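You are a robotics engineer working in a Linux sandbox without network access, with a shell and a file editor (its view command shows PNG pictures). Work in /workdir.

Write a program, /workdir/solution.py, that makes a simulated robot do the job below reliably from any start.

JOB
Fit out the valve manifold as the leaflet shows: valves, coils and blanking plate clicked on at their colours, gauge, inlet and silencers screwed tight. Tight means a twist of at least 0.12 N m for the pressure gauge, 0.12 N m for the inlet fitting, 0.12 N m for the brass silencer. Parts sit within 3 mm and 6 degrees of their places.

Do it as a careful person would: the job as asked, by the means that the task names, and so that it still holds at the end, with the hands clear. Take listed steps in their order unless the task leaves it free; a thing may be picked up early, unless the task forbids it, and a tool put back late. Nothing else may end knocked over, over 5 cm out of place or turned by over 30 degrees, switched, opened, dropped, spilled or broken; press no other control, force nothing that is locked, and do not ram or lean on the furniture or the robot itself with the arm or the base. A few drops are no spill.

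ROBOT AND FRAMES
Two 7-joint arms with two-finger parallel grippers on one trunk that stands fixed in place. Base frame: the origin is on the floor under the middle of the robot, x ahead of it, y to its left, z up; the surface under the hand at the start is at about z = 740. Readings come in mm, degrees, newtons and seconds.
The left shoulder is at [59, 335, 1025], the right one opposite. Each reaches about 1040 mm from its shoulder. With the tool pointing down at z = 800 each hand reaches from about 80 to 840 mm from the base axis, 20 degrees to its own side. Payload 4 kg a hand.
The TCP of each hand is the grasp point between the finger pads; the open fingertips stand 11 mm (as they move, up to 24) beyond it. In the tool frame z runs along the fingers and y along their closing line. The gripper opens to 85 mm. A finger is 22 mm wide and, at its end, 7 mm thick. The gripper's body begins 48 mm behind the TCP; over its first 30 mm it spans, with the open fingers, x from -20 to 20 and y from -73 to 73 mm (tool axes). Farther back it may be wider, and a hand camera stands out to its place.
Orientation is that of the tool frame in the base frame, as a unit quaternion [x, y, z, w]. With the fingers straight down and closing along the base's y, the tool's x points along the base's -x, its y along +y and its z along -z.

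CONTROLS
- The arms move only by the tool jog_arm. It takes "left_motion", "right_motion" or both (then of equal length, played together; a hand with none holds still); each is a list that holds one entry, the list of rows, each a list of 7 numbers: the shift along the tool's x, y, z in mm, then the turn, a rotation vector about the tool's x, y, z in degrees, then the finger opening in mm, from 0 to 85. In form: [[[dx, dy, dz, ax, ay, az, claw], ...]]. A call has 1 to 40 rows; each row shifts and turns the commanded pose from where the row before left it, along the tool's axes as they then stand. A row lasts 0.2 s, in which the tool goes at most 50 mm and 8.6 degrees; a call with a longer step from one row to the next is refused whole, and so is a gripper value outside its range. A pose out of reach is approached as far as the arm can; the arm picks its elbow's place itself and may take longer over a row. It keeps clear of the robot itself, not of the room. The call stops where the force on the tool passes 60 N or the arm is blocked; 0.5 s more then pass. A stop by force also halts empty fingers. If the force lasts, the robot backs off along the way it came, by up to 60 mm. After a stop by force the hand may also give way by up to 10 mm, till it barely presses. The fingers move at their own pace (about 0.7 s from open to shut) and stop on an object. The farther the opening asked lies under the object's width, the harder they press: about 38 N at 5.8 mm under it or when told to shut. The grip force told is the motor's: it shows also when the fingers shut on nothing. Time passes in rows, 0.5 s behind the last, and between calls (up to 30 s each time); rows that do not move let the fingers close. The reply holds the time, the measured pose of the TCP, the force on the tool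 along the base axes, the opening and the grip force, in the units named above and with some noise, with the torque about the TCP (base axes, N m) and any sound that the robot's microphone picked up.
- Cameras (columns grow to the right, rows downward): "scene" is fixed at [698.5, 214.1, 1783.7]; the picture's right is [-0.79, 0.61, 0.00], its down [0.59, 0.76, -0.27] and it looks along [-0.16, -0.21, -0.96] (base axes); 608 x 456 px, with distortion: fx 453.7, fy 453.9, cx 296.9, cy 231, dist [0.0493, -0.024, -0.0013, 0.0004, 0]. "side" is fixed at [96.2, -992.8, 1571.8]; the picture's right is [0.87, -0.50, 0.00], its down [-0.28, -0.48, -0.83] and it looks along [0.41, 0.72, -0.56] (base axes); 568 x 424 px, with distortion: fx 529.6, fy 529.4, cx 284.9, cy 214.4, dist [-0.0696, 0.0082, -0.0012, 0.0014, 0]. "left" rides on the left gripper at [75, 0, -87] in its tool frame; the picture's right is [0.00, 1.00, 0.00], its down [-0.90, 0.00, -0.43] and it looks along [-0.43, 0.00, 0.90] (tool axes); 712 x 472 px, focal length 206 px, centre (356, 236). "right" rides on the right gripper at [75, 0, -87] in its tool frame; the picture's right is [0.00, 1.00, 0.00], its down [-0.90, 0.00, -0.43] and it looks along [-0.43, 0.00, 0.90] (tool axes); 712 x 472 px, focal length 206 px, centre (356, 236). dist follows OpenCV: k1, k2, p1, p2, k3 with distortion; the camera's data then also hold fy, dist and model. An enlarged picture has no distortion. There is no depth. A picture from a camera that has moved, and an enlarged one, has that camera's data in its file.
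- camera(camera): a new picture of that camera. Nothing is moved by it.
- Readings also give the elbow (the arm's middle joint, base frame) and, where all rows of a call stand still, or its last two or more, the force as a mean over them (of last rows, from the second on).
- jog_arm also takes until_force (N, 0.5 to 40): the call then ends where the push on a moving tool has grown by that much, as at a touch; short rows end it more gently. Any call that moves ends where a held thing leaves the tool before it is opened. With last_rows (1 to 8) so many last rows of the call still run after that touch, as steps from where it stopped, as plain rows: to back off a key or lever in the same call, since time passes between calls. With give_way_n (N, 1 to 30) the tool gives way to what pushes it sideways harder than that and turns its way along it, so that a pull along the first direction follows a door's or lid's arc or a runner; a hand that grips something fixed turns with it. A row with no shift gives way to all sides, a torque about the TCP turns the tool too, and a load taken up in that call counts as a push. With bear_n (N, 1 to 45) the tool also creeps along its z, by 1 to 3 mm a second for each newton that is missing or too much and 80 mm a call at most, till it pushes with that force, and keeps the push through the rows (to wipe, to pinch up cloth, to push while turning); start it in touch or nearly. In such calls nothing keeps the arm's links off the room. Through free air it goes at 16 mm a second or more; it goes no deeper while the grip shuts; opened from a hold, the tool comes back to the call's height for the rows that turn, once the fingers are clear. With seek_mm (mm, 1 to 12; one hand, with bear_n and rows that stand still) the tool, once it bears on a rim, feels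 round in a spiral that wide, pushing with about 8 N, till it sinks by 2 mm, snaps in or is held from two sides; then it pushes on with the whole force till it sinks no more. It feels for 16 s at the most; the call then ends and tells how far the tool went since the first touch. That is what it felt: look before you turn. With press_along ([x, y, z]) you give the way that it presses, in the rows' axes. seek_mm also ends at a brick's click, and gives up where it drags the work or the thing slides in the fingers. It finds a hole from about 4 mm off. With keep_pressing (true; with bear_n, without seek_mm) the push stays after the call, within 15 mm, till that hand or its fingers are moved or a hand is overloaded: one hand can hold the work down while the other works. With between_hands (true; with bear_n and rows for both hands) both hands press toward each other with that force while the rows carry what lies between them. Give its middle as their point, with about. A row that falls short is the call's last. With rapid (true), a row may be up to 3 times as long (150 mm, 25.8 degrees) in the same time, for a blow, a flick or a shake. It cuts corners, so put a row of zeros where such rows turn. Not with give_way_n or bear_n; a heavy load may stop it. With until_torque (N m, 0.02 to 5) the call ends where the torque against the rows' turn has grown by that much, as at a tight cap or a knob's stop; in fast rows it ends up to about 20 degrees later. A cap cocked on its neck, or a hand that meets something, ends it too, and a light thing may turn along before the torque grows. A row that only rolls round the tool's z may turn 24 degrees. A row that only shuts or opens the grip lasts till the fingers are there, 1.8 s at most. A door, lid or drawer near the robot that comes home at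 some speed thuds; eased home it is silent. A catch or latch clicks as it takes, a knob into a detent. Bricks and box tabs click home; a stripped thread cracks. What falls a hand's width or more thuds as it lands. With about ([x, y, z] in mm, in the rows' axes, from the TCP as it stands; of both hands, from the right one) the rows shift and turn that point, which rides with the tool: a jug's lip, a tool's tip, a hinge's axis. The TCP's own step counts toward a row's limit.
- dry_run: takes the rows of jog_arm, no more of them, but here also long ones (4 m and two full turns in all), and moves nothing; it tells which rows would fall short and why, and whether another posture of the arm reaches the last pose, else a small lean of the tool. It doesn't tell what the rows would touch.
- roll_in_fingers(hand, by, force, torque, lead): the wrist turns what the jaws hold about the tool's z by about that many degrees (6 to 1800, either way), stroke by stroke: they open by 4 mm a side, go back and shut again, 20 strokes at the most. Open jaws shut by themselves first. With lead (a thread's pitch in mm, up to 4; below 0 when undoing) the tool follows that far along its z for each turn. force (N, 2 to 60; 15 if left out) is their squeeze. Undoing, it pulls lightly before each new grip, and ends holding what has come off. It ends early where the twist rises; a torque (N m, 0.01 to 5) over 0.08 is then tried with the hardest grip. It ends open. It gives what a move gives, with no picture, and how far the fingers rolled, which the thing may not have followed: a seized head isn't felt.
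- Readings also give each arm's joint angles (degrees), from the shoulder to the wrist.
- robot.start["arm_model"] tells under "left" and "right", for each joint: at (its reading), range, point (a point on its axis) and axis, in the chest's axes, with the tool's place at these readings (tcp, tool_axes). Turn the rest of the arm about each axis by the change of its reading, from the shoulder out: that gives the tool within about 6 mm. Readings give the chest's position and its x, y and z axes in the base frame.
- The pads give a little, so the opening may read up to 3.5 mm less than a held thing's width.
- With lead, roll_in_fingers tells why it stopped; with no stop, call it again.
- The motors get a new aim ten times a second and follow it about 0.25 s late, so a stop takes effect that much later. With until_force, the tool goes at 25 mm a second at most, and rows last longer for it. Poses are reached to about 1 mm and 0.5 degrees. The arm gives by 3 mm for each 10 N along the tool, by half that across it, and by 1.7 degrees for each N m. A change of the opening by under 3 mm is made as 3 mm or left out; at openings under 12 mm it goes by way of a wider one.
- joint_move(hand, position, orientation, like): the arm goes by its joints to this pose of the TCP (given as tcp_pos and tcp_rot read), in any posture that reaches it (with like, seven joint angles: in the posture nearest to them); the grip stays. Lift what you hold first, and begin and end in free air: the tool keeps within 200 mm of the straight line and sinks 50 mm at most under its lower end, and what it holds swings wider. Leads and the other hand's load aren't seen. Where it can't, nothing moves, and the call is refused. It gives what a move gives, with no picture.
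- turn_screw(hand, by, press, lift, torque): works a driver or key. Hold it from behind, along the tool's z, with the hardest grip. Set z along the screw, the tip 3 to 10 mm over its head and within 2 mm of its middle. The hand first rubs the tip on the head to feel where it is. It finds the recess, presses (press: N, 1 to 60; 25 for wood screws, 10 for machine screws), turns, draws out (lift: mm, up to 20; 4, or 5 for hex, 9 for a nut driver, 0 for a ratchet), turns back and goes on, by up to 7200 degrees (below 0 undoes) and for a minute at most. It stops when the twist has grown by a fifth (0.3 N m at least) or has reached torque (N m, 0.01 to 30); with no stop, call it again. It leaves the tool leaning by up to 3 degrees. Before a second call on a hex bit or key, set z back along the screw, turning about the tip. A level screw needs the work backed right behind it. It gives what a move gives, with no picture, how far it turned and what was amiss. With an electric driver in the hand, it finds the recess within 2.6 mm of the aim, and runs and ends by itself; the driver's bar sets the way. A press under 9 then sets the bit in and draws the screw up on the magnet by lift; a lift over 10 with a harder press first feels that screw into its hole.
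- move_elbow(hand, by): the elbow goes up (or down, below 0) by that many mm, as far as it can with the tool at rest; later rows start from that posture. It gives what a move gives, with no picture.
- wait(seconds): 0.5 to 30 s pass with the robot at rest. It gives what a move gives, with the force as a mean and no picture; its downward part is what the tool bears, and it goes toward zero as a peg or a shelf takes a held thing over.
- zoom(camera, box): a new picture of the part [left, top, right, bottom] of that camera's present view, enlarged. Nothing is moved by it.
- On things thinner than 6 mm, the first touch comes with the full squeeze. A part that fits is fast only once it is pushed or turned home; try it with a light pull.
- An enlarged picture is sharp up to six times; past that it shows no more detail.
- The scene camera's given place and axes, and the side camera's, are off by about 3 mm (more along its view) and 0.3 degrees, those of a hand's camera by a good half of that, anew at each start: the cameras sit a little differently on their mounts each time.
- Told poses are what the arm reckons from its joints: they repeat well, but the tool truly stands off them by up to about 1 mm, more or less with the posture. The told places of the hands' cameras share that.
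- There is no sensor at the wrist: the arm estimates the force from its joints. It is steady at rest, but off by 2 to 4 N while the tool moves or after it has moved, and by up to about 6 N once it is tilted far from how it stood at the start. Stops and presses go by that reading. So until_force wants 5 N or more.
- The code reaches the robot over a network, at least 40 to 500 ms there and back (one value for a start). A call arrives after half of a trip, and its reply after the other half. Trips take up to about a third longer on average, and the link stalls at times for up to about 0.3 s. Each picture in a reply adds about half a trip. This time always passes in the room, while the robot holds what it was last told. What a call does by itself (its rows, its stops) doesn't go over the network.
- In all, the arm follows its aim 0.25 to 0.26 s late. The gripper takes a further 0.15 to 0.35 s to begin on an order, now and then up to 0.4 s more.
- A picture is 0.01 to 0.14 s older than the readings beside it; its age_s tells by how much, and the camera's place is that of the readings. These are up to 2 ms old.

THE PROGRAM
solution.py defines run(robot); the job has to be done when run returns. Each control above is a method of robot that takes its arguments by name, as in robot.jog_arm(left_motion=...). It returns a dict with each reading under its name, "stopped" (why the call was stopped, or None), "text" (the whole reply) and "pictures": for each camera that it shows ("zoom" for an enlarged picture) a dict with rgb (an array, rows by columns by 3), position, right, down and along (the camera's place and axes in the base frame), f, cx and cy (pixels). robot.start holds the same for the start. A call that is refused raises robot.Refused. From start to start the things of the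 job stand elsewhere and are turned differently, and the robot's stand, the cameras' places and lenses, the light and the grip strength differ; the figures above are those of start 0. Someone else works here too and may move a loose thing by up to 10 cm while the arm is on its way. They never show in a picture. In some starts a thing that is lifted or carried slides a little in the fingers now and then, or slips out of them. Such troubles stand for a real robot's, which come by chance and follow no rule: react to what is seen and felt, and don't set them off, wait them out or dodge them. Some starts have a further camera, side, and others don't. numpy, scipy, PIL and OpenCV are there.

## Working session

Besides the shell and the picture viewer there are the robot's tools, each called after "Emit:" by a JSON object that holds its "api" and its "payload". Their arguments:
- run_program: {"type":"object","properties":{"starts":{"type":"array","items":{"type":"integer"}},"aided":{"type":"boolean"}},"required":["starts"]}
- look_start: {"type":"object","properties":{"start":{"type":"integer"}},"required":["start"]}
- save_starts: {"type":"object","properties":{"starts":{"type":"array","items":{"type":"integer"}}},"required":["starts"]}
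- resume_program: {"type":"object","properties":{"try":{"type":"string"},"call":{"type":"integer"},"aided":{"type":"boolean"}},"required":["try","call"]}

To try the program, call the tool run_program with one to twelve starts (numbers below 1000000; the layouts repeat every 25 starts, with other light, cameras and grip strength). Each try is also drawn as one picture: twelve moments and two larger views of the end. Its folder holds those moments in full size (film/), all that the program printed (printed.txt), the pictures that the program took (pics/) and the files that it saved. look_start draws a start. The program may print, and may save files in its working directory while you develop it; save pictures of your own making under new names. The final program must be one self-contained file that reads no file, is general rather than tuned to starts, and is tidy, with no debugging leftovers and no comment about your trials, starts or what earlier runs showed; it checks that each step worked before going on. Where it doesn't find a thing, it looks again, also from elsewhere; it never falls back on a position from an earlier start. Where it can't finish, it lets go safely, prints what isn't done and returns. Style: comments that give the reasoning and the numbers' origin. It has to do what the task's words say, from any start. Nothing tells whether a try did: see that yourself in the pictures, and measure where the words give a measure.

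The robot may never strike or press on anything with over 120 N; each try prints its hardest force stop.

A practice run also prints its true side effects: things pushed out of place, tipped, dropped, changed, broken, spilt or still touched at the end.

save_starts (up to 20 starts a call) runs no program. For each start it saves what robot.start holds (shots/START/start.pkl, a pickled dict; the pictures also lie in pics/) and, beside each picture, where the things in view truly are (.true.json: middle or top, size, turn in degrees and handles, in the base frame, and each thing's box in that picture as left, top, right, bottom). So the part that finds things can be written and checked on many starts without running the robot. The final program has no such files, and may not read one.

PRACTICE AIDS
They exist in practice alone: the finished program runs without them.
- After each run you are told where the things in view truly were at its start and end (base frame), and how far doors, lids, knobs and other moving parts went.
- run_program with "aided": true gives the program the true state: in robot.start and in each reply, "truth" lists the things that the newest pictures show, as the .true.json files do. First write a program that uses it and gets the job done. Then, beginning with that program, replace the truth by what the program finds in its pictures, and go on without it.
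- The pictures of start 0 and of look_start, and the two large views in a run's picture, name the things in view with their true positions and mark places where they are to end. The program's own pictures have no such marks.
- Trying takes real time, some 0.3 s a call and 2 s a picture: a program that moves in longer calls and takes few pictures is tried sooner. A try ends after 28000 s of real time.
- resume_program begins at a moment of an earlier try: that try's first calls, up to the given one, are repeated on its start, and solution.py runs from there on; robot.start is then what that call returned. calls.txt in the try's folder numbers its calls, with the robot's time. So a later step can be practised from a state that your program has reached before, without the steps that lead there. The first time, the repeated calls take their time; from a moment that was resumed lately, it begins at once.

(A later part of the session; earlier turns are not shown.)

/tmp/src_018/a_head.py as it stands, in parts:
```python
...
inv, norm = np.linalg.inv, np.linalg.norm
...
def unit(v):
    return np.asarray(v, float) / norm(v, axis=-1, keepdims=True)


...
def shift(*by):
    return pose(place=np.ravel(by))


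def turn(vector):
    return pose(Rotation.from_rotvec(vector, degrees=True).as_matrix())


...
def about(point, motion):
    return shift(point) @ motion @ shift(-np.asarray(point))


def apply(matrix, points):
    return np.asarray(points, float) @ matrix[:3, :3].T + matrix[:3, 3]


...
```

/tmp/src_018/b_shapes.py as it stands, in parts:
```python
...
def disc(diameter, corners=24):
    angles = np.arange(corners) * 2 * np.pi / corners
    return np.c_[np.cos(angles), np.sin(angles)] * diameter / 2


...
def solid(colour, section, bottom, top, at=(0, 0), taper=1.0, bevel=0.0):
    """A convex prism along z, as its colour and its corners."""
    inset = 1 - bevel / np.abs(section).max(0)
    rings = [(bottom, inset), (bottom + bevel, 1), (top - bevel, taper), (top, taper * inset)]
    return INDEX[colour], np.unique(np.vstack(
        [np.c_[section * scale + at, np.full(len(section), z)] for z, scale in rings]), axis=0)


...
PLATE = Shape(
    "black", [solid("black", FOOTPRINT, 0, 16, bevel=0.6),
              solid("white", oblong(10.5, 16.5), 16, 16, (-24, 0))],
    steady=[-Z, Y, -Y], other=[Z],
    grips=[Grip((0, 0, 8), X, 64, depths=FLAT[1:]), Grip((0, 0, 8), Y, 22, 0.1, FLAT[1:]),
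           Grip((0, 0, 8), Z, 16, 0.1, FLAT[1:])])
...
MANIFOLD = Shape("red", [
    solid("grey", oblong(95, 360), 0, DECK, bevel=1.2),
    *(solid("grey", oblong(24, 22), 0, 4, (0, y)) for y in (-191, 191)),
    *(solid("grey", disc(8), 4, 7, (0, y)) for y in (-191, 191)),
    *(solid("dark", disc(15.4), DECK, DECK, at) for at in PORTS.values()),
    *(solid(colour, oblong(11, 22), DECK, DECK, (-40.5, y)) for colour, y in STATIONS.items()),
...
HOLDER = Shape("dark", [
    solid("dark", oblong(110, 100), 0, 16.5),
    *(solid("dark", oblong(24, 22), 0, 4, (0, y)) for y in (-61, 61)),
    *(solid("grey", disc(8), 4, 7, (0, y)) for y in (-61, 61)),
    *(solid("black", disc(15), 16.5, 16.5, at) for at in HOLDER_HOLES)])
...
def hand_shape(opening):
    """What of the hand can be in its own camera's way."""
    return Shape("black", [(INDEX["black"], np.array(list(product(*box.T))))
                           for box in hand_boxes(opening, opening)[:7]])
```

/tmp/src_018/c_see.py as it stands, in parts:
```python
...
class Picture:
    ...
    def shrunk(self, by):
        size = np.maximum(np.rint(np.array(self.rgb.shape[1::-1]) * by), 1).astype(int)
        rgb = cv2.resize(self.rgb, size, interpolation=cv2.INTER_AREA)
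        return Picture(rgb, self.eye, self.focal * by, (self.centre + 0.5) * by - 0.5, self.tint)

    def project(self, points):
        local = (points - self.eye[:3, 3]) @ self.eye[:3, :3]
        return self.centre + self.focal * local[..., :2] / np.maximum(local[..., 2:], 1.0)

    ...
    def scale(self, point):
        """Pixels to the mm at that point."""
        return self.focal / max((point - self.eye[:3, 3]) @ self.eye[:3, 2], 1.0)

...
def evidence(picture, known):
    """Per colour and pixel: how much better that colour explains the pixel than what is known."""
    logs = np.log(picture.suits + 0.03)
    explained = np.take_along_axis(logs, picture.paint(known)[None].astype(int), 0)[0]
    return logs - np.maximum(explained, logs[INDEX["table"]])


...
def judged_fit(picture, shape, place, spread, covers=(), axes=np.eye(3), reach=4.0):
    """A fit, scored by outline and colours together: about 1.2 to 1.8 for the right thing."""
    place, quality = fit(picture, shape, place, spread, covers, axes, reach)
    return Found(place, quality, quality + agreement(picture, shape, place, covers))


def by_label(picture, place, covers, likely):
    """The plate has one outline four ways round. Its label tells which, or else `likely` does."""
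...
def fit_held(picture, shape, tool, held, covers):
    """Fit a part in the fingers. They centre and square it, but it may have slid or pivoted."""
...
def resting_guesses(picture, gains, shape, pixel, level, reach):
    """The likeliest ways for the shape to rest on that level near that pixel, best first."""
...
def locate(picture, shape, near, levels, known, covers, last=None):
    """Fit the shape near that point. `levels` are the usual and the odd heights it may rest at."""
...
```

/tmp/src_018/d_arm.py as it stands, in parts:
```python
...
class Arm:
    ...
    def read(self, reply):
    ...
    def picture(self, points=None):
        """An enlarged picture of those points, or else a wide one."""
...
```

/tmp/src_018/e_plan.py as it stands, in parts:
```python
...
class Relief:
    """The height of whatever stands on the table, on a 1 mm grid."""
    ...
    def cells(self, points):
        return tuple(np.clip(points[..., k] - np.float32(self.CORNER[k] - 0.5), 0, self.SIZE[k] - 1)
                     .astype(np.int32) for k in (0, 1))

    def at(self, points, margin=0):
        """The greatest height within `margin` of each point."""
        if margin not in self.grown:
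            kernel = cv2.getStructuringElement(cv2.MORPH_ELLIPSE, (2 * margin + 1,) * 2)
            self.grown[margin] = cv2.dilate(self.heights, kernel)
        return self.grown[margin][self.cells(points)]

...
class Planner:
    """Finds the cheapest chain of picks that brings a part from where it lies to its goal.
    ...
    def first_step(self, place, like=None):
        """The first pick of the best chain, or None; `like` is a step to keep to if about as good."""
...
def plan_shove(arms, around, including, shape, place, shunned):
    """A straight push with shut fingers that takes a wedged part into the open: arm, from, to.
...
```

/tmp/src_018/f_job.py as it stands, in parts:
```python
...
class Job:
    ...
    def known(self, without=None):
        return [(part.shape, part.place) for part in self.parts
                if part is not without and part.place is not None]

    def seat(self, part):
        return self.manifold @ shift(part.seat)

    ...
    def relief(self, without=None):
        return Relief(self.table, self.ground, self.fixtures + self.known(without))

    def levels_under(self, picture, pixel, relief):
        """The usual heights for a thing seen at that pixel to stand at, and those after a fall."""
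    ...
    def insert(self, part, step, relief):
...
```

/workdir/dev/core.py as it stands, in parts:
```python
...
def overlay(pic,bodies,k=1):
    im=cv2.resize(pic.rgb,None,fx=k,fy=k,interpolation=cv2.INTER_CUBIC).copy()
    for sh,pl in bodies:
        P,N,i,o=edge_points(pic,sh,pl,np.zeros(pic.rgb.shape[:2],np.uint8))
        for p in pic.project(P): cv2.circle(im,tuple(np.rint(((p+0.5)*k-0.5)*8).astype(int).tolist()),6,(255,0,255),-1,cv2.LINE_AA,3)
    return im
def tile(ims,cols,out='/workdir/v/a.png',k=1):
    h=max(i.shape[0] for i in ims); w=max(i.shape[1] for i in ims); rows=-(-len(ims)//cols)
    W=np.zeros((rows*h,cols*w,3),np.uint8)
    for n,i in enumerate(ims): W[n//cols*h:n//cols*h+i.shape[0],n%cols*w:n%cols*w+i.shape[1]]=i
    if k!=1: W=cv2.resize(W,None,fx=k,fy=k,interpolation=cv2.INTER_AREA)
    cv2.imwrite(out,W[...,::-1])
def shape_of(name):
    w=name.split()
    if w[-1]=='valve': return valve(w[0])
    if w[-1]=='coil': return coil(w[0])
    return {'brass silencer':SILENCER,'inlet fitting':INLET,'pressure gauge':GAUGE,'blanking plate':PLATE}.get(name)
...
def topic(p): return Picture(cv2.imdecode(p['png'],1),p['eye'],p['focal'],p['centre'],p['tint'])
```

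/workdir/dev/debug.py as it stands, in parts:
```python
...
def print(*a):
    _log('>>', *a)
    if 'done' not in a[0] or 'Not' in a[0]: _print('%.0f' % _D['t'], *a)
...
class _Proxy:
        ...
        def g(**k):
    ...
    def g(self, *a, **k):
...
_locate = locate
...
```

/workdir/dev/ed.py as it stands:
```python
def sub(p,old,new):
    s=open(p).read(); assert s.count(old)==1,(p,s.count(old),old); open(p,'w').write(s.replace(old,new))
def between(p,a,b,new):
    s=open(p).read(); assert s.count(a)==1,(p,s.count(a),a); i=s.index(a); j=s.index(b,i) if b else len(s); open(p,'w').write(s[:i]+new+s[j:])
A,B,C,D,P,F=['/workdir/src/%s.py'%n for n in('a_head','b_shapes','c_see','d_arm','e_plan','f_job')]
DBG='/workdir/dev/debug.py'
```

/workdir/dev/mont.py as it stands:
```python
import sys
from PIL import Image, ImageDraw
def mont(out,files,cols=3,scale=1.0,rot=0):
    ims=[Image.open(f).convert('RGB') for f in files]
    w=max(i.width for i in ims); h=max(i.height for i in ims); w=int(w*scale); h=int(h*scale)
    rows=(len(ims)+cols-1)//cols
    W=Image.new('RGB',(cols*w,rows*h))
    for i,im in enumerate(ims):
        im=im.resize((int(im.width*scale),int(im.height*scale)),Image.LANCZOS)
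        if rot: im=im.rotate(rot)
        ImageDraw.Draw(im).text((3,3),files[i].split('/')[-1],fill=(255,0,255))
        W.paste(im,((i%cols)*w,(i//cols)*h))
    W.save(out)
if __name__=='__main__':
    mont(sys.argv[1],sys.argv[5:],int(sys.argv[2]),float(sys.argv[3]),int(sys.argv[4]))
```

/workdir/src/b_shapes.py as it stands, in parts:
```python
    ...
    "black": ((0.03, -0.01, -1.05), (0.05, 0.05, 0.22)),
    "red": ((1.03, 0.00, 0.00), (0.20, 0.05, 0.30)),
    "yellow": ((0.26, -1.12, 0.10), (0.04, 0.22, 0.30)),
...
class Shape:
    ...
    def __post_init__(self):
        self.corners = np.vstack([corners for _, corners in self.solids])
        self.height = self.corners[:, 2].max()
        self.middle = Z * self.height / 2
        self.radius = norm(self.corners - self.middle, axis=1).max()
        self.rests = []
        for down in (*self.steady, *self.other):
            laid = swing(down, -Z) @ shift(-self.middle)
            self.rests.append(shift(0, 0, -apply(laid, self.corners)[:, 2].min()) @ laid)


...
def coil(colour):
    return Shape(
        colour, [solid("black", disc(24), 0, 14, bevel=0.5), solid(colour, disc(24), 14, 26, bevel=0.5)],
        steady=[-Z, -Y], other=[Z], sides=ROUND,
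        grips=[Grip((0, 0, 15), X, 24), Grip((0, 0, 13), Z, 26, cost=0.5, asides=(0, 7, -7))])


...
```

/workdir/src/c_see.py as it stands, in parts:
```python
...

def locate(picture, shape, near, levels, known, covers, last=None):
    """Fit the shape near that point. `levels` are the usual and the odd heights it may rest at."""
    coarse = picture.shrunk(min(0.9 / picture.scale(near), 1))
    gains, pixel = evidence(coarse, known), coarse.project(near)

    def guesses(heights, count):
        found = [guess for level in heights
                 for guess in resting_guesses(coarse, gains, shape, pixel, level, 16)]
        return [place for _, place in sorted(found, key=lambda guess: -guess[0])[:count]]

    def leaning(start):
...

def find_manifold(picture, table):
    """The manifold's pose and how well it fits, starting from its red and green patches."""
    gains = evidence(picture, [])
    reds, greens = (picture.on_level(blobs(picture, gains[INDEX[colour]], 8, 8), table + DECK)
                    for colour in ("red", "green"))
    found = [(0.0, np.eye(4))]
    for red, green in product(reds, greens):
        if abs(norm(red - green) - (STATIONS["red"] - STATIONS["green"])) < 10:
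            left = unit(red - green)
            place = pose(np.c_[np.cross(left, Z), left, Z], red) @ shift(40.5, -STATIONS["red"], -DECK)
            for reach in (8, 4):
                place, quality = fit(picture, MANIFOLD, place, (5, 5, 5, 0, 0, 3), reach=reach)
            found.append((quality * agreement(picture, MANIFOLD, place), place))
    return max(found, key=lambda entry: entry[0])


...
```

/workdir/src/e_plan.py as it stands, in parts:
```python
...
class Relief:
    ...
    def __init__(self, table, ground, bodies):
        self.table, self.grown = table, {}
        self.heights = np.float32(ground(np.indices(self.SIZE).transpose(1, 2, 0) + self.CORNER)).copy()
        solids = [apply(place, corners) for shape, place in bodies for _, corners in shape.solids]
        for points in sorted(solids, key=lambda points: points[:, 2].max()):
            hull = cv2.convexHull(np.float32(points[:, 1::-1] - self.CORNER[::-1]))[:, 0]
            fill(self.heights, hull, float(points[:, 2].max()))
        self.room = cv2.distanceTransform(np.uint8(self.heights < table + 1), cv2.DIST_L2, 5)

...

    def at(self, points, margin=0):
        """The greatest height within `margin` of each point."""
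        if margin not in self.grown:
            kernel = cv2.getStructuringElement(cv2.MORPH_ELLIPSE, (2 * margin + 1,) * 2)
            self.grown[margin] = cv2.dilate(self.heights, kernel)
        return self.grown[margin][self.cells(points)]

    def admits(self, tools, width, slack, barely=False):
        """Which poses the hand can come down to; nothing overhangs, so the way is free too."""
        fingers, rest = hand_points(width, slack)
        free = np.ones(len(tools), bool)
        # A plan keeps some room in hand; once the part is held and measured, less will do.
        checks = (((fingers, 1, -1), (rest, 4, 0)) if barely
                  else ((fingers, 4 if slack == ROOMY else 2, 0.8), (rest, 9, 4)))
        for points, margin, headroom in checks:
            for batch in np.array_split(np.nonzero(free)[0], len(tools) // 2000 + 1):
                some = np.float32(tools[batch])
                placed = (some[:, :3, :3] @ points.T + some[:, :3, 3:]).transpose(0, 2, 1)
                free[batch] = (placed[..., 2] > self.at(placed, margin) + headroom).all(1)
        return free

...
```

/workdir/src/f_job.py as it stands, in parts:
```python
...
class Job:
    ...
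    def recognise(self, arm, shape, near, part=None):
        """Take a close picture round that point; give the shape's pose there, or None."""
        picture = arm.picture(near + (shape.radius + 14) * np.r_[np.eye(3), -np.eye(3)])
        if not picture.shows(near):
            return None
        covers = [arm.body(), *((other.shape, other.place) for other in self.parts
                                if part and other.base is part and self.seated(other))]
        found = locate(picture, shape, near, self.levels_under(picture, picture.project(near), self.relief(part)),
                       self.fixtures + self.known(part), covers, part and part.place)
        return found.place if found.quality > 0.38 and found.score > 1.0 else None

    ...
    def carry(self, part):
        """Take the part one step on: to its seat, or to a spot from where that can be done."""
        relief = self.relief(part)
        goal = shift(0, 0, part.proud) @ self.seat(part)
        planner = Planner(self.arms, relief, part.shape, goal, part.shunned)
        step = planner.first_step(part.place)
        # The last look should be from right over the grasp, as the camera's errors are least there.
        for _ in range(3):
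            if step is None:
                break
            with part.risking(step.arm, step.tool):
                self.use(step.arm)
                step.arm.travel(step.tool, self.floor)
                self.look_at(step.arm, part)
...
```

```bash
cd /workdir && cat > /tmp/e.py <<'EOF'
import sys; sys.path.insert(0,'/workdir/dev')
from ed import *
sub(B,'''        self.rests = []
''','''        # Points all through it, about 4 mm apart: on the lines between the corners of each solid.
        shares = np.linspace(0, 1, 17)[:, None, None, None]
        points = np.vstack([(corners[::3] * shares + corners[:, None] * (1 - shares)).reshape(-1, 3)
                            for _, corners in self.solids]) if self.grips else self.corners
        self.points = points[np.unique(np.rint(points / 4), axis=0, return_index=True)[1]]
        self.rests = []
''')
between(C,'def locate(','def find_manifold','''def locate(picture, shape, near, relief, levels, covers, last=None):
    """Fit the shape near that point. `levels` are the usual and the odd heights it may rest at."""
    coarse = picture.shrunk(min(0.9 / picture.scale(near), 1))
    gains, pixel = evidence(coarse, relief.bodies), coarse.project(near)

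    def guesses(heights, count):
        found = [guess for level in heights
                 for guess in resting_guesses(coarse, gains, shape, pixel, level, 16)]
        return [place for _, place in sorted(found, key=lambda guess: -guess[0])[:count]]

    def leaning(place):
        for reach in (7, 4, 3):
            place = relief.landed(shape, place, picture.eye[:3, 3])
            found = judged_fit(picture, shape, place, (5, 5, 0.3, 12, 12, 15), covers, reach=reach)
            place = found.place
        return found

    # One picture tells little of the height, so the thing is taken to rest on its level.
    starts = ([] if last is None else [last]) + guesses(levels[0], 4)
    best = max((judged_fit(picture, shape, start, (5, 5, 0.5, 0, 0, 15), covers) for start in starts),
               key=lambda found: found.score)
    # Unless it fits clearly better leaning on something, as it may after a fall.
    tilted = [best.place]
    if best.quality < 0.6 and levels[1]:
        tilted += [about(apply(start, shape.middle), turn(lean)) @ start
                   for start in guesses(levels[0] + levels[1], 6) + starts[:1]
                   for lean in 25 * np.r_[[0 * X, X, -X, Y, -Y]]]
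    other = max(map(leaning, tilted), key=lambda found: found.score)
    if other.score > best.score + 0.1:
        best = other
    if shape is PLATE:
        best = best._replace(place=by_label(picture, best.place, covers, starts[0]))
    return best


''')
sub(P,"self.table, self.grown = table, {}","self.table, self.bodies, self.grown = table, bodies, {}")
between(P,'    def at(self','    def admits','''    def at(self, points, margin=0):
        """The greatest height within `margin` of each point; the least, if that is negative."""
        if margin not in self.grown:
            kernel = cv2.getStructuringElement(cv2.MORPH_ELLIPSE, (2 * abs(margin) + 1,) * 2)
            self.grown[margin] = (cv2.dilate if margin > 0 else cv2.erode)(self.heights, kernel)
        return self.grown[margin][self.cells(points)]

    def landed(self, shape, place, eye):
        """The pose, slid along the line of sight to the nearest depth where it lies on something."""
        ray, steps = unit(apply(place, shape.middle) - eye), np.arange(-50.0, 50.0)
        points = apply(place, shape.points) + np.multiply.outer(steps, ray)[:, None]
        sunk = (self.at(points, -2) > points[..., 2]).any(1)
        return shift(ray * min(steps[1:][sunk[1:] & ~sunk[:-1]] - 0.5, key=abs, default=0)) @ place

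''')
sub(F,'''        found = locate(picture, shape, near, self.levels_under(picture, picture.project(near), self.relief(part)),
                       self.fixtures + self.known(part), covers, part and part.place)
''','''        relief = self.relief(part)
        levels = self.levels_under(picture, picture.project(near), relief)
        found = locate(picture, shape, near, relief, levels, covers, part and part.place)
''')
sub(DBG,'''def locate(picture, shape, near, levels, known, covers, last=None):
    r = _locate(picture, shape, near, levels, known, covers, last)
''','''def locate(picture, shape, near, relief, levels, covers, last=None):
    r = _locate(picture, shape, near, relief, levels, covers, last); known = relief.bodies
''')
EOF
python /tmp/e.py && cat > dev/t20.py <<'EOF'
import sys,pickle,time; sys.path.insert(0,'/workdir/dev')
from core import *
from multiprocessing import Pool
S=pickle.load(open('/workdir/v/locset.pkl','rb'))
SH={}
def sh_(n):
    if n not in SH: SH[n]={'manifold':MANIFOLD,'holder':HOLDER}.get(n) or shape_of(n)
    return SH[n]
def ctx(p):
    L=p['locate']; known=[(sh_(n),pl) for n,pl in L['known']]; tab=known[0][1][2,3]
    rel=Relief(tab,lambda q:np.full(q.shape[:-1],tab),known)
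    cov=[(hand_shape(p['width']),p['tool'])]+[(sh_(n),pl) for n,pl in L['covers']]
    return topic(p),sh_(L['name']),rel,cov
def one(i):
    cv2.setNumThreads(1)
    p=S[i]; L=p['locate']; pic,sh,rel,cov=ctx(p); t0=time.process_time()
    f=locate(pic,sh,L['near'],rel,L['levels'],cov,L['last'])
    return f,norm(apply(f.place,sh.middle)-p['t']['centre']),time.process_time()-t0
if __name__=='__main__':
    with Pool(2) as pool: R=pool.map(one,range(len(S)),chunksize=4)
    for i,(p,(f,e,dt)) in enumerate(zip(S,R)):
        L=p['locate']; tilt=np.degrees(np.arccos(np.clip(f.place[2,2],-1,1)))
        if e>3.8 or (p['there'] and (f.quality<.38 or f.score<1)) or (p['there'] and abs(tilt-(p['t'].get('tilt') or 0))>8):
            print(i,p['run'][4:],p['call'],L['name'],'' if p['there'] else 'FALSE','err %.1f > %.1f'%(p['err'],e),'q %.2f %.2f > %.2f %.2f'%(*L['found'][1:],*f[1:]),'tilt %.0f/%s'%(tilt,p['t'].get('tilt')),'%.1fs'%dt)
    th=[i for i,p in enumerate(S) if p['there']]
    print('mean err old %.2f new %.2f; time %.1f max %.1f'%(np.mean([S[i]['err'] for i in th]),np.mean([R[i][1] for i in th]),np.mean([r[2] for r in R]),max(r[2] for r in R)))
    pickle.dump([tuple(r[0]) for r in R],open('/workdir/v/locres.pkl','wb'))
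EOF
time OMP_NUM_THREADS=1 OPENBLAS_NUM_THREADS=1 python dev/t20.py
```

```text
4 start10 288 pressure gauge FALSE err 487.8 > 487.8 q 0.00 0.00 > 0.00 0.00 tilt 90/0 0.1s
13 start11 35 brass silencer  err 5.4 > 2.1 q 0.83 1.65 > 0.67 1.46 tilt 98/81 0.2s
15 start11 46 brass silencer  err 5.3 > 5.3 q 0.70 1.56 > 0.70 1.56 tilt 98/98 0.2s
16 start11 86 brass silencer  err 5.6 > 2.0 q 0.82 1.63 > 0.69 1.48 tilt 98/81 0.1s
19 start11 131 brass silencer  err 2.4 > 5.9 q 0.73 1.61 > 0.54 1.45 tilt 75/81 2.2s
20 start11 136 brass silencer  err 4.7 > 4.7 q 0.57 1.33 > 0.57 1.33 tilt 79/81 3.0s
22 start11 164 brass silencer  err 4.5 > 4.5 q 0.57 1.30 > 0.57 1.30 tilt 98/97 0.3s
59 start11 1479 inlet fitting  err 6.7 > 28.4 q 0.58 1.37 > 0.52 1.31 tilt 93/90 3.0s
63 start11 1604 yellow coil  err 0.7 > 0.7 q 0.54 0.89 > 0.54 0.89 tilt 180/180 0.2s
67 start11 1839 pressure gauge  err 1.3 > 5.3 q 0.75 1.67 > 0.53 1.41 tilt 42/43 5.9s
85 start7 747 blanking plate FALSE err 189.4 > 193.2 q 0.41 1.31 > 0.44 1.33 tilt 139/180 2.9s
86 start7 749 pressure gauge  err 7.5 > 8.5 q 0.64 1.55 > 0.65 1.56 tilt 129/128 2.8s
87 start7 782 blanking plate FALSE err 186.4 > 193.2 q 0.40 1.31 > 0.41 1.31 tilt 141/180 3.3s
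88 start7 784 pressure gauge  err 3.2 > 41.2 q 0.66 1.57 > 0.44 1.32 tilt 119/128 4.2s
89 start7 865 blanking plate FALSE err 185.5 > 192.6 q 0.42 1.33 > 0.43 1.33 tilt 144/180 2.6s
90 start7 867 pressure gauge  err 3.8 > 41.1 q 0.65 1.55 > 0.44 1.32 tilt 118/128 2.8s
92 start7 931 blanking plate FALSE err 190.4 > 193.9 q 0.42 1.33 > 0.45 1.35 tilt 140/180 2.8s
93 start7 933 pressure gauge FALSE err 183.8 > 183.8 q 0.17 0.86 > 0.17 0.86 tilt 55/128 3.1s
94 start7 951 pressure gauge FALSE err 203.6 > 203.6 q 0.16 0.70 > 0.16 0.70 tilt 55/128 3.5s
96 start7 1052 blanking plate FALSE err 189.8 > 193.2 q 0.41 1.32 > 0.42 1.33 tilt 139/180 2.9s
97 start7 1054 pressure gauge  err 1.7 > 8.4 q 0.66 1.57 > 0.66 1.57 tilt 129/128 3.0s
103 start9 146 brass silencer  err 5.7 > 5.7 q 0.73 1.55 > 0.73 1.55 tilt 98/98 0.2s
108 start9 302 pressure gauge FALSE err 515.1 > 515.1 q 0.00 0.00 > 0.00 0.00 tilt 90/0 0.2s
116 start9 564 green valve  err 1.8 > 5.3 q 0.71 1.60 > 0.66 1.56 tilt 71/71 10.1s
124 start9 678 red coil  err 4.5 > 7.2 q 0.66 1.49 > 0.54 1.37 tilt 121/122 3.0s
136 start9 1025 blanking plate FALSE err 339.2 > 339.2 q 0.00 0.97 > 0.00 0.97 tilt 90/0 0.3s
mean err old 3.99 new 2.87; time 1.7 max 15.7
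real	2m16.523s
user	4m24.381s
sys	0m3.521s
```

```bash
cd /workdir && cat > dev/t21.py <<'EOF'
import sys,pickle; sys.path.insert(0,'/workdir/dev')
from t20 import *
R=pickle.load(open('/workdir/v/locres.pkl','rb')); ims=[]
for i in map(int,sys.argv[1:]):
    p=S[i]; pic,sh,rel,cov=ctx(p); ims.append(overlay(pic,[(sh,R[i][0])])); print(i,p['locate']['levels'],p['locate']['last'] is not None,apply(R[i][0],sh.middle),p['t']['centre'],pic.eye[:3,3])
tile(ims,3,k=0.7)
EOF
python dev/t21.py 59 67 19 116 63 15
```

```text
59 ([np.float64(740.1133939036534), np.float64(768.1133939036534)], [np.float64(748.1133939036534), np.float64(760.1133939036534), np.float64(776.1133939036534), np.float64(788.1133939036534), np.float64(798.1133939036534)]) False [546.05 150.29 759.17] [545.0, 130.0, 779.0] [ 518.18 -247.18 1206.48]
67 ([np.float64(740.1133939036534), np.float64(768.1133939036534), np.float64(763.1133921501466)], [np.float64(748.1133939036534), np.float64(760.1133939036534)]) True [578.77 128.14 785.53] [577.0, 126.0, 781.0] [585.89 196.27 951.2 ]
19 ([np.float64(740.1133939036534)], [np.float64(748.1133939036534)]) True [538.88 249.5  746.73] [540.0, 252.0, 752.0] [534.68 311.72 940.09]
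116 ([np.float64(740.2036394851831), np.float64(768.2036394851831)], [np.float64(748.2036394851831), np.float64(760.2036394851831), np.float64(776.2036394851831)]) False [ 595.73 -175.63  788.97] [594.0, -176.0, 794.0] [ 517.44 -245.03 1210.9 ]
63 ([np.float64(740.1133939036534)], []) True [664.22  46.62 753.06] [664.0, 46.0, 753.0] [672.    69.02 981.39]
15 ([np.float64(740.1133939036534)], []) True [485.4  233.8  746.38] [485.0, 230.0, 750.0] [462.54 139.69 917.88]
```

View /workdir/v/a.png

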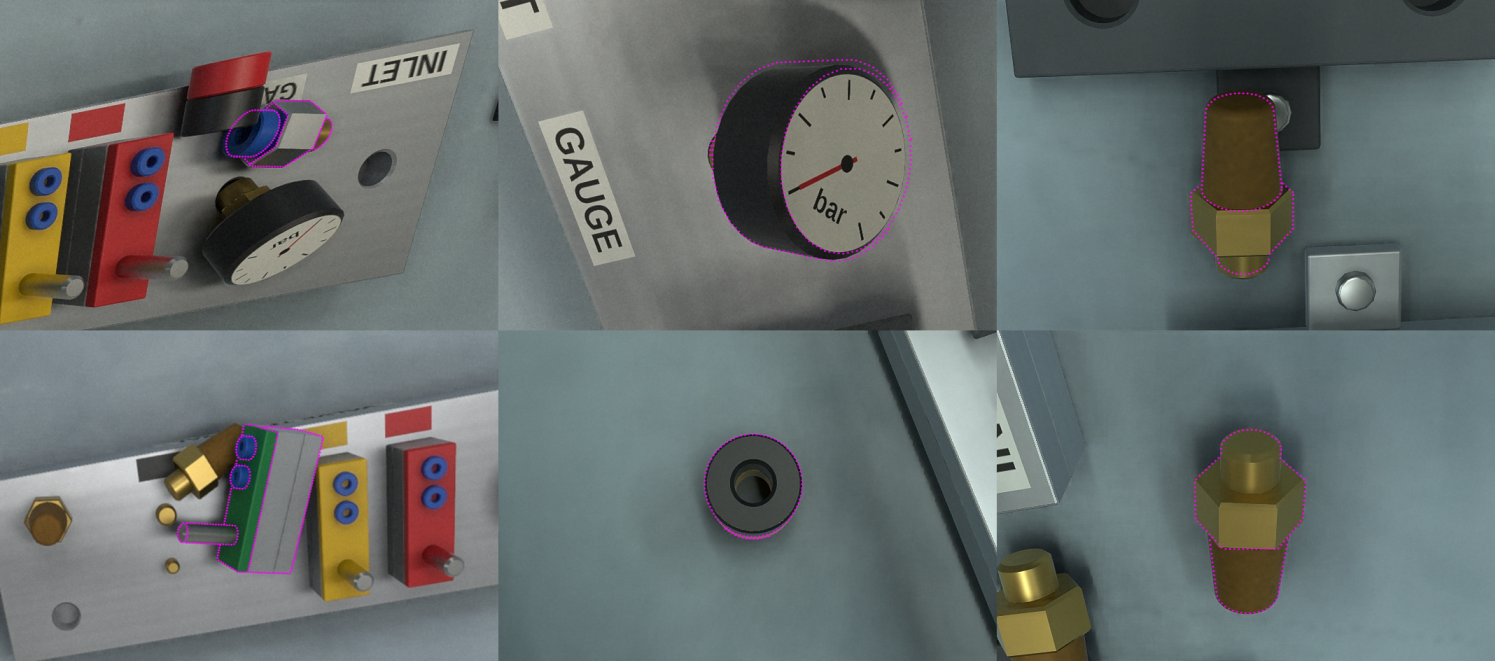

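```bash
cd /workdir && cat > dev/t22.py <<'EOF'
"""coverage of grasp/shove for parts lying on or beside the manifold"""
import sys,pickle,time; sys.path.insert(0,'/workdir/dev')
from core import *
exec(open('/workdir/src/f_job.py').read())
from multiprocessing import Pool
class R: start=pickle.load(open('/workdir/shots/0/start.pkl','rb'))
def job(k):
    J=Job(R); J.manifold=shift(617,-70,740); J.fixtures=[(MANIFOLD,J.manifold),(HOLDER,J.manifold@shift(-20,300,0))]; J.leaflet=(215,-220,200)
    for p in J.parts[:k]: p.place=J.seat(p)
    return J
def samples(J,p,rel,n,rng):
    out=[]; sh=p.shape
    while len(out)<n:
        xy=np.array([rng.uniform(-85,85),np.clip(p.seat[1]+rng.normal()*45,-215,215),0])
        pl=J.manifold@shift(xy)@turn(Z*rng.uniform(0,360))@sh.rests[rng.integers(len(sh.rests))]
        P=apply(pl,sh.points); g=P[:,2]-rel.at(P); pl=shift(0,0,-g.min())@pl
        lean=rng.random()<0.0
        c=P[g<g.min()+2.5][:,:2]; m=apply(pl,sh.middle)
        hull=cv2.convexHull(np.float32(c))
        if len(hull)>2 and cv2.pointPolygonTest(hull,(float(m[0]),float(m[1])),True)>-2.5 and rel.room[rel.cells(P)].min()<12 and (rel.at(m,3)<m[2]): out.append(pl)
    return out
def one(k):
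    cv2.setNumThreads(1)
    rng=np.random.default_rng(k); J=job(k); p=J.parts[k]; rel=J.relief(p); pl=Planner(J.arms,rel,p.shape,shift(0,0,p.proud)@J.seat(p),[]); c=Counter(); bad=[]; T=0
    for s in samples(J,p,rel,N,rng):
        p.place=s
        if pl.first_step(s): c['step']+=1; continue
        t0=time.time()
        try: plan_shove(J.arms,rel,J.relief(),p.shape,s,[]); c['shove']+=1
        except Setback: c['none']+=1; bad.append(s)
        T=max(T,time.time()-t0)
    return p.name,dict(c),bad,T
N=40
if __name__=='__main__':
    with Pool(2) as pool: Rs=pool.map(one,range(11),chunksize=1)
    for k,(n,c,bad,T) in enumerate(Rs):
        print(n,c,'%.1fs'%T,[ (apply(inv(job(0).manifold)@b,job(0).parts[k].shape.middle).round().astype(int).tolist()) for b in bad][:6])
    pickle.dump([r[2] for r in Rs],open('/workdir/v/bad.pkl','wb'))
EOF
time OMP_NUM_THREADS=1 OPENBLAS_NUM_THREADS=1 timeout 560 python dev/t22.py
```

```text
rear silencer {'step': 39, 'shove': 1} 0.3s []
front silencer {'step': 40} 0.0s []
inlet fitting {'step': 40} 0.0s []
pressure gauge {'step': 39, 'shove': 1} 0.3s []
red valve {'step': 39, 'shove': 1} 0.3s []
yellow valve {'step': 37, 'shove': 2, 'none': 1} 0.3s [[56, 5, 32]]
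green valve {'shove': 5, 'step': 35} 0.4s []
blanking plate {'step': 31, 'shove': 9} 0.3s []
red coil {'step': 29, 'none': 2, 'shove': 9} 0.5s [[22, 60, 40], [9, 58, 41]]
yellow coil {'shove': 8, 'step': 31, 'none': 1} 0.3s [[37, 59, 40]]
green coil {'step': 34, 'shove': 6} 0.4s []
real	0m34.173s
user	0m53.747s
sys	0m2.049s
```

```bash
cd /workdir && python dev/lg.py 018_start9 144 228 3 | cut -c1-200 | tail -14; grep -c shove runs/01[5678]*/log.txt | grep -v ':0'; python dev/lg.py 018_start7 1900 1960 2 | cut -c1-200 | tail -48
```

```text
212 #79 posture l elbow off 129 dy -124 roll err 25 [-16 9 10 95 -2 77 113]
212 #79 travel
216 #81 . jog_ r 12 [688.4 -131.9 837.5] F [1.8 1.1 1.7] w 85.2
216 #81 posture r elbow off 50 dy -46 roll err -11 [19 59 4 49 -3 73 89]
216 #81 travel
219 #83 . jog_ r 3 [689.6 -132. 837.4] F [3.8 0.7 0.9] w 4.0
219 #83 posture r elbow off 49 dy -46 roll err -11 [19 59 4 48 -3 73 89]
219 #83 feel_down
222 #84 . jog_ r 15 uf [690. -132.6 769.2] F [0.5 0.1 2.2] w 4.0
225 #85 . jog_ r 10 {'until_force': 10} [701.6 -178.7 769.2] F [2.4 1.4 0.9] w 4.0
227 #86 . jog_ r 2 [701.1 -175.8 769.1] F [4.2 -1. 1.9] w 4.0
227 #86 advance rear silencer
227 #86 survey
227 #86 travel
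runs/015_start3/log.txt:1
runs/016_start0/log.txt:1
runs/016_start3/log.txt:1
runs/017_start3/log.txt:1
runs/017_start5/log.txt:9
runs/018_start10/log.txt:27
runs/018_start11/log.txt:12
runs/018_start7/log.txt:55
runs/018_start9/log.txt:44
== 018_start7
1900 #812 . jog_ l 4 [465.9 10.4 865.8] F [0.7 -2.2 -0.6] w 40.3
1905 #813 . jog_ l 21 uf [465.1 9.6 765.9] F [-0.3 -3. 0. ] w 40.3
1906 #814 . jog_ l 1 [465.1 9.6 766.1] F [-0.3 -3. 0.4] w 23.3
1906 #814 insert red coil
1914 #816 . jog_ l 34 [638.2 -75.5 871.1] F [0. -2.2 -1. ] w 23.3
1915 #817 . jog_ l 3 uf [637.1 -76.5 877.7] F [0.8 -4.1 -2.3] w 23.3
1915 #818 -> [632.9 -94.6 848.1] z[4 14 99] x[97 -25 0] held [-7.8 -0.4 34. ] z[60 -1 -80] x[0 -100 1] ERR [-0.6 -1.7 -1. ] truth tilt 0 yaw 0.0 q0.90/1.62 o157
1915 #818 fit base q0.57 [-0.2 -0.8 -0.3]
1917 #819 . jog_ l 4 [637.7 -76. 861.1] F [0.1 -2.7 -1.8] w 23.3
1918 #820 . jog_ l 3 [637.3 -76.8 860.1] F [-0.4 -2.3 -1.2] w 23.3
1918 #820 press
1919 #821 . jog_ l 2 [637.7 -76.9 857.1] F [-0.8 -1. 2.2] w 23.3
1920 #822 . jog_ l 2 [638. -77.2 857. ] F [-2. 0. 8.3] w 23.3
1921 #823 . jog_ l 2 [637.9 -76.9 856.9] F [0.5 -1.3 12. ] w 23.3
1922 #824 . jog_ l 2 [638. -77.3 857.1] F [0.3 -2.3 1.8] w 23.3
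1924 #825 . jog_ l 4 [637.4 -76.8 881.3] F [0.3 -1.4 -3. ] w 23.3
1925 #826 . jog_ l 2 uf [637.8 -76.7 879.6] F [0.1 -0.7 -2.8] w 23.3
1925 #827 -> [634.8 -90.5 847.7] z[0 0 100] x[97 -25 0] held [-7.6 -0.3 34. ] z[60 -1 -80] x[0 -100 1] ERR [-0.3 -1.5 -2.3] truth tilt 8 yaw 0.0 q0.89/1.67 o158
1925 #827 fit base q0.70 [-0.1 -0.3 -0.1]
1926 #828 . jog_ l 4 [637.1 -76.8 860.1] F [1.7 -1.4 -0.5] w 23.3
1928 #829 . jog_ l 3 [637.4 -76. 860. ] F [-0.4 -1.5 -1.2] w 23.3
1928 #829 press
1929 #830 . jog_ l 2 [637.7 -76. 857. ] F [1.4 -1. 1.5] w 23.3
1930 #831 . jog_ l 2 [637.8 -76. 856.9] F [-0.6 0.9 8.1] w 23.3
1931 #832 . jog_ l 2 [637.7 -75.9 856.8] F [-0.4 1.5 13. ] w 23.3
1932 #833 . jog_ l 2 [637.7 -76.1 857. ] F [0.9 -1.7 0.7] w 23.3
1933 #834 . jog_ l 4 [637.3 -76.3 882.6] F [1.3 -3.1 -1.3] w 23.3
1934 #835 . jog_ l 2 uf [637.4 -76.3 878.4] F [0.3 -1.5 -0.6] w 23.3
1934 #836 -> [633.9 -90. 846.6] z[1 0 100] x[97 -25 -1] held [-7.7 -0.1 34. ] z[60 -1 -80] x[0 -100 1] ERR [0. -2.1 -1.4] truth tilt 8 yaw 0.0 q0.88/1.66 o159
1934 #836 fit base q0.69 [-0.3 -0.4 -0.1]
1936 #837 . jog_ l 4 [637.6 -76.3 860.6] F [0.4 -2.1 1. ] w 23.3
1936 #837 press
1937 #838 . jog_ l 2 [638. -76.5 857.1] F [-0.2 -1.3 1.7] w 23.3
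1938 #839 . jog_ l 2 [638.1 -76.5 857. ] F [-1.9 0.5 8.2] w 23.3
1939 #840 . jog_ l 2 [637.9 -76.3 856.9] F [-0.7 -0.5 13.7] w 23.3
1940 #841 . jog_ l 2 [637.9 -76.2 856.8] F [-1.1 -0.2 14.7] w 23.3
1941 #842 . jog_ l 2 [638. -76.6 857.1] F [1.3 -2. 1.6] w 23.3
1942 #843 . jog_ l 4 [637.9 -75.9 882.6] F [-0.4 -2.4 -1.6] w 23.3
1942 #843 let_go
1946 #845 . jog_ l 14 [450.4 -0.4 895.4] F [-0.1 -0.7 -0.6] w 23.3
1952 #846 . jog_ l 30 uf [451.2 -2.4 771.7] F [0.9 -1. 0.7] w 23.3 STOP row28 touch
1953 #847 . jog_ l 5 uf [451.7 -1.4 771.8] F [1.7 -2. 0.3] w 23.3 STOP row3 touch
1954 #848 . jog_ l 2 [451.7 -1.3 772.5] F [0.9 -2.7 -1.7] w 23.3
1956 #849 . jog_ l 1 [451.8 -1.2 772.5] F [1. -2.8 -1.5] w 40.3
1957 #850 . jog_ l 5 [451.1 -1.5 818. ] F [0. -2.2 -2. ] w 40.3
1957 #850 >> red coil: it doesn't go in
1957 #850 survey
```

```bash
cd /workdir && python dev/lg.py 018_start7 1822 1900 1 | cut -c1-250 | tail -14; python dev/lg.py 018_start9 1960 2022 1 | cut -c1-250 | tail -14;  python dev/lg.py 018_start11 3095 3155 1 | cut -c1-250 | tail -14; python dev/mont.py v/a.png 2 1 0 runs/018_start7/o157* runs/018_start7/o158*
```

```text
1830 #780 -> near [689.2 -36.5 752.1] None NONE q0.21/0.77 o149
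1830 #781 -> near [680.7 -402.2 753.1] [680.7 -401.9 740. ] z[0 0 100] x[100 -5 0] ERR [-0.3 -0.9 -0. ] truth tilt 0 yaw 17.0 q0.82/1.64 o150
1830 #782 -> near [686.1 -35.9 748.1] [681. -44.5 755.2] z[43 46 -78] x[17 -89 -43] ERR [39.4 180.1 -27.1] truth tilt 180 yaw 149.0 q0.40/1.31 o151
1830 #783 -> near [807.5 -529.9 759.6] None NONE q0.00/0.97 o152
1830 #784 -> near [698.8 -40.7 759.6] [707.7 -36. 776.4] z[-78 -10 -62] x[40 -84 -37] ERR [1.6 -0.9 -2.7] truth tilt 128 yaw -126.0 q0.66/1.57 o153
1830 #784 -> right w 24 16 stage tool [526.2 -81.6 770.6] z[0 0 -100] x[-100 5 0] to [451. 1.7 770.6] z[0 0 -100] x[-50 -87 0]
1860 #789 -> near [524.2 -81.5 752.1] [510.5 -80.4 751.8] z[100 -6 0] x[6 100 0] ERR [-0.5 -0.2 -0.2] truth tilt 90 yaw 87.0 q0.83/1.75 o154
1860 #789 -> right w 24 16 stage tool [525.5 -81.3 770.3] z[0 0 -100] x[-100 6 0] to [451. 1.7 770.6] z[0 0 -100] x[-50 -87 0]
1864 #791 . move r 0  [526.6 -81.8 865.4] F [1.3 0.2 0.4] w 40.1
1874 #797 . move r 0  [525.9 -82.1 871.7] F [-0.7 -0.3 -0.5] w 23.5
1876 #800 -> [442.4 -10.4 852.2] z[50 87 -1] x[-87 50 0] held [15.1 1.1 19.2] z[-100 0 0] x[0 100 0] ERR [-1.2 0.9 -0.8] truth tilt 90 yaw 150.0 q0.74/1.44 o155
1885 #804 -> left w 24 16 final tool [458.2 14.6 766.6] z[-35 -61 -71] x[35 61 -71] to [638.1 -75.8 828.6] z[-18 -68 -71] x[-18 -68 71]
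1898 #810 -> near [450. 0.3 752.1] [450.7 -15.9 751.9] z[50 87 0] x[-87 50 0] ERR [-0.9 0.3 -0.1] truth tilt 90 yaw 150.0 q0.80/1.59 o156
1898 #810 -> left w 24 16 final tool [465.3 9.7 766.4] z[-35 -61 -71] x[35 61 -71] to [638.1 -75.8 828.6] z[-18 -68 -71] x[-18 -68 71]
== 018_start9
1973 #705 -> [632.3 -98.6 849.3] z[5 23 97] x[97 -26 1] held [-4.3 0.7 36.4] z[52 1 -86] x[0 -100 -1] ERR [-1. -3.5 -1.1] truth tilt 0 yaw 62.0 q0.90/1.63 o140
1973 #705 fit base q0.55 [-1.6 -0.6 -0. ]
1985 #714 -> [634.3 -91.5 847.7] z[1 1 100] x[96 -26 -1] held [-4.5 0.4 36.4] z[51 1 -86] x[0 -100 -1] ERR [-0.5 -3.4 -1.3] truth tilt 14 yaw 61.0 q0.81/1.65 o141
1985 #714 fit base q0.76 [-1.3 -0.4 -0.2]
1995 #722 -> [633.8 -91.2 848.1] z[0 0 100] x[96 -26 0] held [-4.6 0.5 36.4] z[51 1 -86] x[0 -100 -1] ERR [-1.2 -3.2 -1.9] truth tilt 14 yaw 61.0 q0.81/1.64 o142
1995 #722 fit base q0.77 [-1.4 -0.3 -0.2]
2004 #728 let_go
2021 #735 >> red coil: it doesn't go in
2021 #735 survey
== 018_start11
3101 #1484 -> near [525.8 104.5 780.1] [540.2 103. 780.2] z[-100 0 0] x[0 -100 0] ERR [2.2 -0.1 0.2] truth tilt 90 yaw -90.0 q0.80/1.66 o293
3101 #1484 -> left w 24 8 final tool [509.3 102.8 796.1] z[71 0 -71] x[-71 0 -71] to [588.8 75.8 830. ] z[-18 -68 -71] x[-18 -68 71]
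3116 #1492 -> [582.5 55.9 847.1] z[6 18 98] x[97 -26 -1] held [-7.4 -0.2 36.7] z[56 0 -83] x[0 -100 0] ERR [-0.8 -1.8 -2.1] truth tilt 0 yaw 51.0 q0.88/1.59 o294
3116 #1492 fit base q0.45 [-1. -0.3 -0.1]
3124 #1500 -> [584.4 60.2 847.9] z[-1 0 100] x[97 -26 1] held [-7.5 -0. 36.7] z[56 0 -83] x[0 -100 0] ERR [-0.7 -1.7 -3.1] truth tilt 11 yaw 50.0 q0.84/1.62 o295
3124 #1500 fit base q0.76 [-0.6 0.1 -0.1]
3132 #1508 -> [584.4 60.6 847.3] z[1 1 100] x[96 -26 0] held [-7.9 -0.2 36.5] z[55 0 -83] x[0 -100 0] ERR [-0.6 -1.3 -2.7] truth tilt 11 yaw 50.0 q0.84/1.63 o296
3132 #1508 fit base q0.76 [-0.1 0.7 -0.1]
3139 #1514 let_go
3154 #1522 >> red coil: it doesn't go in
3154 #1522 survey
```

View /workdir/v/a.png

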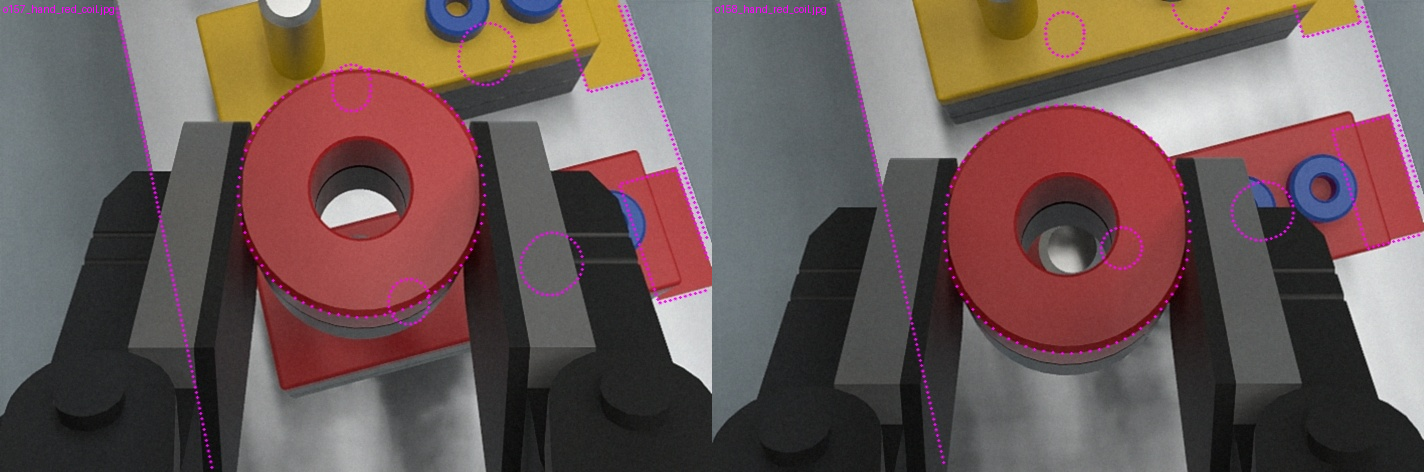

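```bash
cd /workdir && cat > dev/t23.py <<'EOF'
"""in-hand regression on recorded 'held' contexts"""
import sys,pickle,time,os; sys.path.insert(0,'/workdir/dev')
from core import *
from multiprocessing import Pool
if not os.path.exists('/workdir/v/heldset.pkl') or 'new' in sys.argv:
    S=[]
    for d in sorted(glob.glob('/workdir/runs/01[89]*')+glob.glob('/workdir/runs/02*')):
        try: P=pickle.load(open(d+'/pics.pkl','rb'))
        except Exception: continue
        for p in P:
            L=p.get('held')
            if not L or not p['truth']: continue
            c=[t for t in p['truth'] if t['name']==L['name'] or ('silencer' in t['name'] and 'silencer' in L['name'])]
            if not c: continue
            p['t']=min(c,key=lambda t:norm(np.array(t['centre'])-p['tool'][:3,3])); p.pop('truth'); p['run']=d.split('/')[-1]; S.append(p)
    pickle.dump(S,open('/workdir/v/heldset.pkl','wb'))
S=pickle.load(open('/workdir/v/heldset.pkl','rb'))
key=[a for a in sys.argv[1:] if a!='new']
S=[p for p in S if not key or key[0] in p['held']['name']]
def tilt(T): return np.degrees(np.arccos(np.clip(T[2,2],-1,1)))
def one(i):
    cv2.setNumThreads(1); p=S[i]; L=p['held']; sh=shape_of(L['name'])
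    return tuple(fit_held(topic(p),sh,p['tool'],L['held'],[(hand_shape(p['width']),p['tool'])]))
if __name__=='__main__':
    with Pool(2) as pool: R=pool.map(one,range(len(S)),chunksize=4)
    E=[]
    for i,(p,r) in enumerate(zip(S,R)):
        L=p['held']; sh=shape_of(L['name']); e0=apply(L['found'][0],sh.middle)-p['t']['centre']; e=apply(r[0],sh.middle)-p['t']['centre']; tt=p['t'].get('tilt') or 0
        E.append((norm(e0),norm(e),abs(tilt(L['found'][0])-tt),abs(tilt(r[0])-tt)))
        if max(E[-1][:2])>3.3 or max(E[-1][2:])>4: print(i,p['run'][4:],p['call'],L['name'],'err %.1f>%.1f tilt %.0f>%.0f'%E[-1],'q %.2f %.2f > %.2f %.2f'%(*L['found'][1:],*r[1:]),'exp tilt %.0f true %d'%(tilt(p['tool']@L['held']),tt))
    print(len(S),np.mean(E,0))
EOF
cat > /tmp/e.py <<'EOF'
import sys; sys.path.insert(0,'/workdir/dev')
from ed import *
sub(B,'''    "red": ((1.03''','''    "gloss": ((0.04, -0.01, -0.80), (0.04, 0.04, 0.33)),      # black that the light may turn grey
    "red": ((1.03''')
sub(B,'solid("black", disc(24), 0, 14','solid("gloss", disc(24), 0, 14')
EOF
python /tmp/e.py; export OMP_NUM_THREADS=1 OPENBLAS_NUM_THREADS=1; time python dev/t23.py
```

```text
20 start11 204 brass silencer err 9.0>9.0 tilt 2>2 q 0.44 1.10 > 0.44 1.10 exp tilt 98 true 100
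54 start11 955 pressure gauge err 2.0>2.0 tilt 4>4 q 0.58 1.20 > 0.58 1.20 exp tilt 0 true 6
68 start11 1492 red coil err 2.9>2.9 tilt 11>11 q 0.88 1.59 > 0.88 1.59 exp tilt 0 true 0
69 start11 1500 red coil err 3.7>3.7 tilt 11>11 q 0.84 1.62 > 0.84 1.62 exp tilt 0 true 11
70 start11 1508 red coil err 3.0>3.0 tilt 11>11 q 0.84 1.63 > 0.84 1.63 exp tilt 0 true 11
73 start11 1646 yellow coil err 3.6>3.6 tilt 7>7 q 0.94 1.73 > 0.94 1.73 exp tilt 0 true 0
96 start7 818 red coil err 2.1>2.1 tilt 8>8 q 0.90 1.62 > 0.90 1.62 exp tilt 0 true 0
97 start7 827 red coil err 2.8>2.8 tilt 8>8 q 0.89 1.67 > 0.89 1.67 exp tilt 0 true 8
98 start7 836 red coil err 2.5>2.5 tilt 8>8 q 0.88 1.66 > 0.88 1.66 exp tilt 0 true 8
104 start9 155 brass silencer err 5.4>5.4 tilt 1>1 q 0.44 1.15 > 0.44 1.15 exp tilt 98 true 97
106 start9 248 inlet fitting err 2.0>2.0 tilt 5>5 q 0.60 1.39 > 0.60 1.39 exp tilt 0 true 1
116 start9 705 red coil err 3.8>3.9 tilt 14>14 q 0.90 1.63 > 0.89 1.62 exp tilt 0 true 0
117 start9 714 red coil err 3.7>3.7 tilt 13>13 q 0.81 1.65 > 0.81 1.65 exp tilt 0 true 14
118 start9 722 red coil err 3.9>3.9 tilt 14>14 q 0.81 1.64 > 0.81 1.64 exp tilt 0 true 14
122 start9 999 blanking plate err 5.3>5.3 tilt 7>7 q 0.83 1.68 > 0.83 1.68 exp tilt 0 true 0
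125 [1.79 1.78 1.46 1.46]
real	0m37.781s
user	1m4.920s
sys	0m1.181s
```

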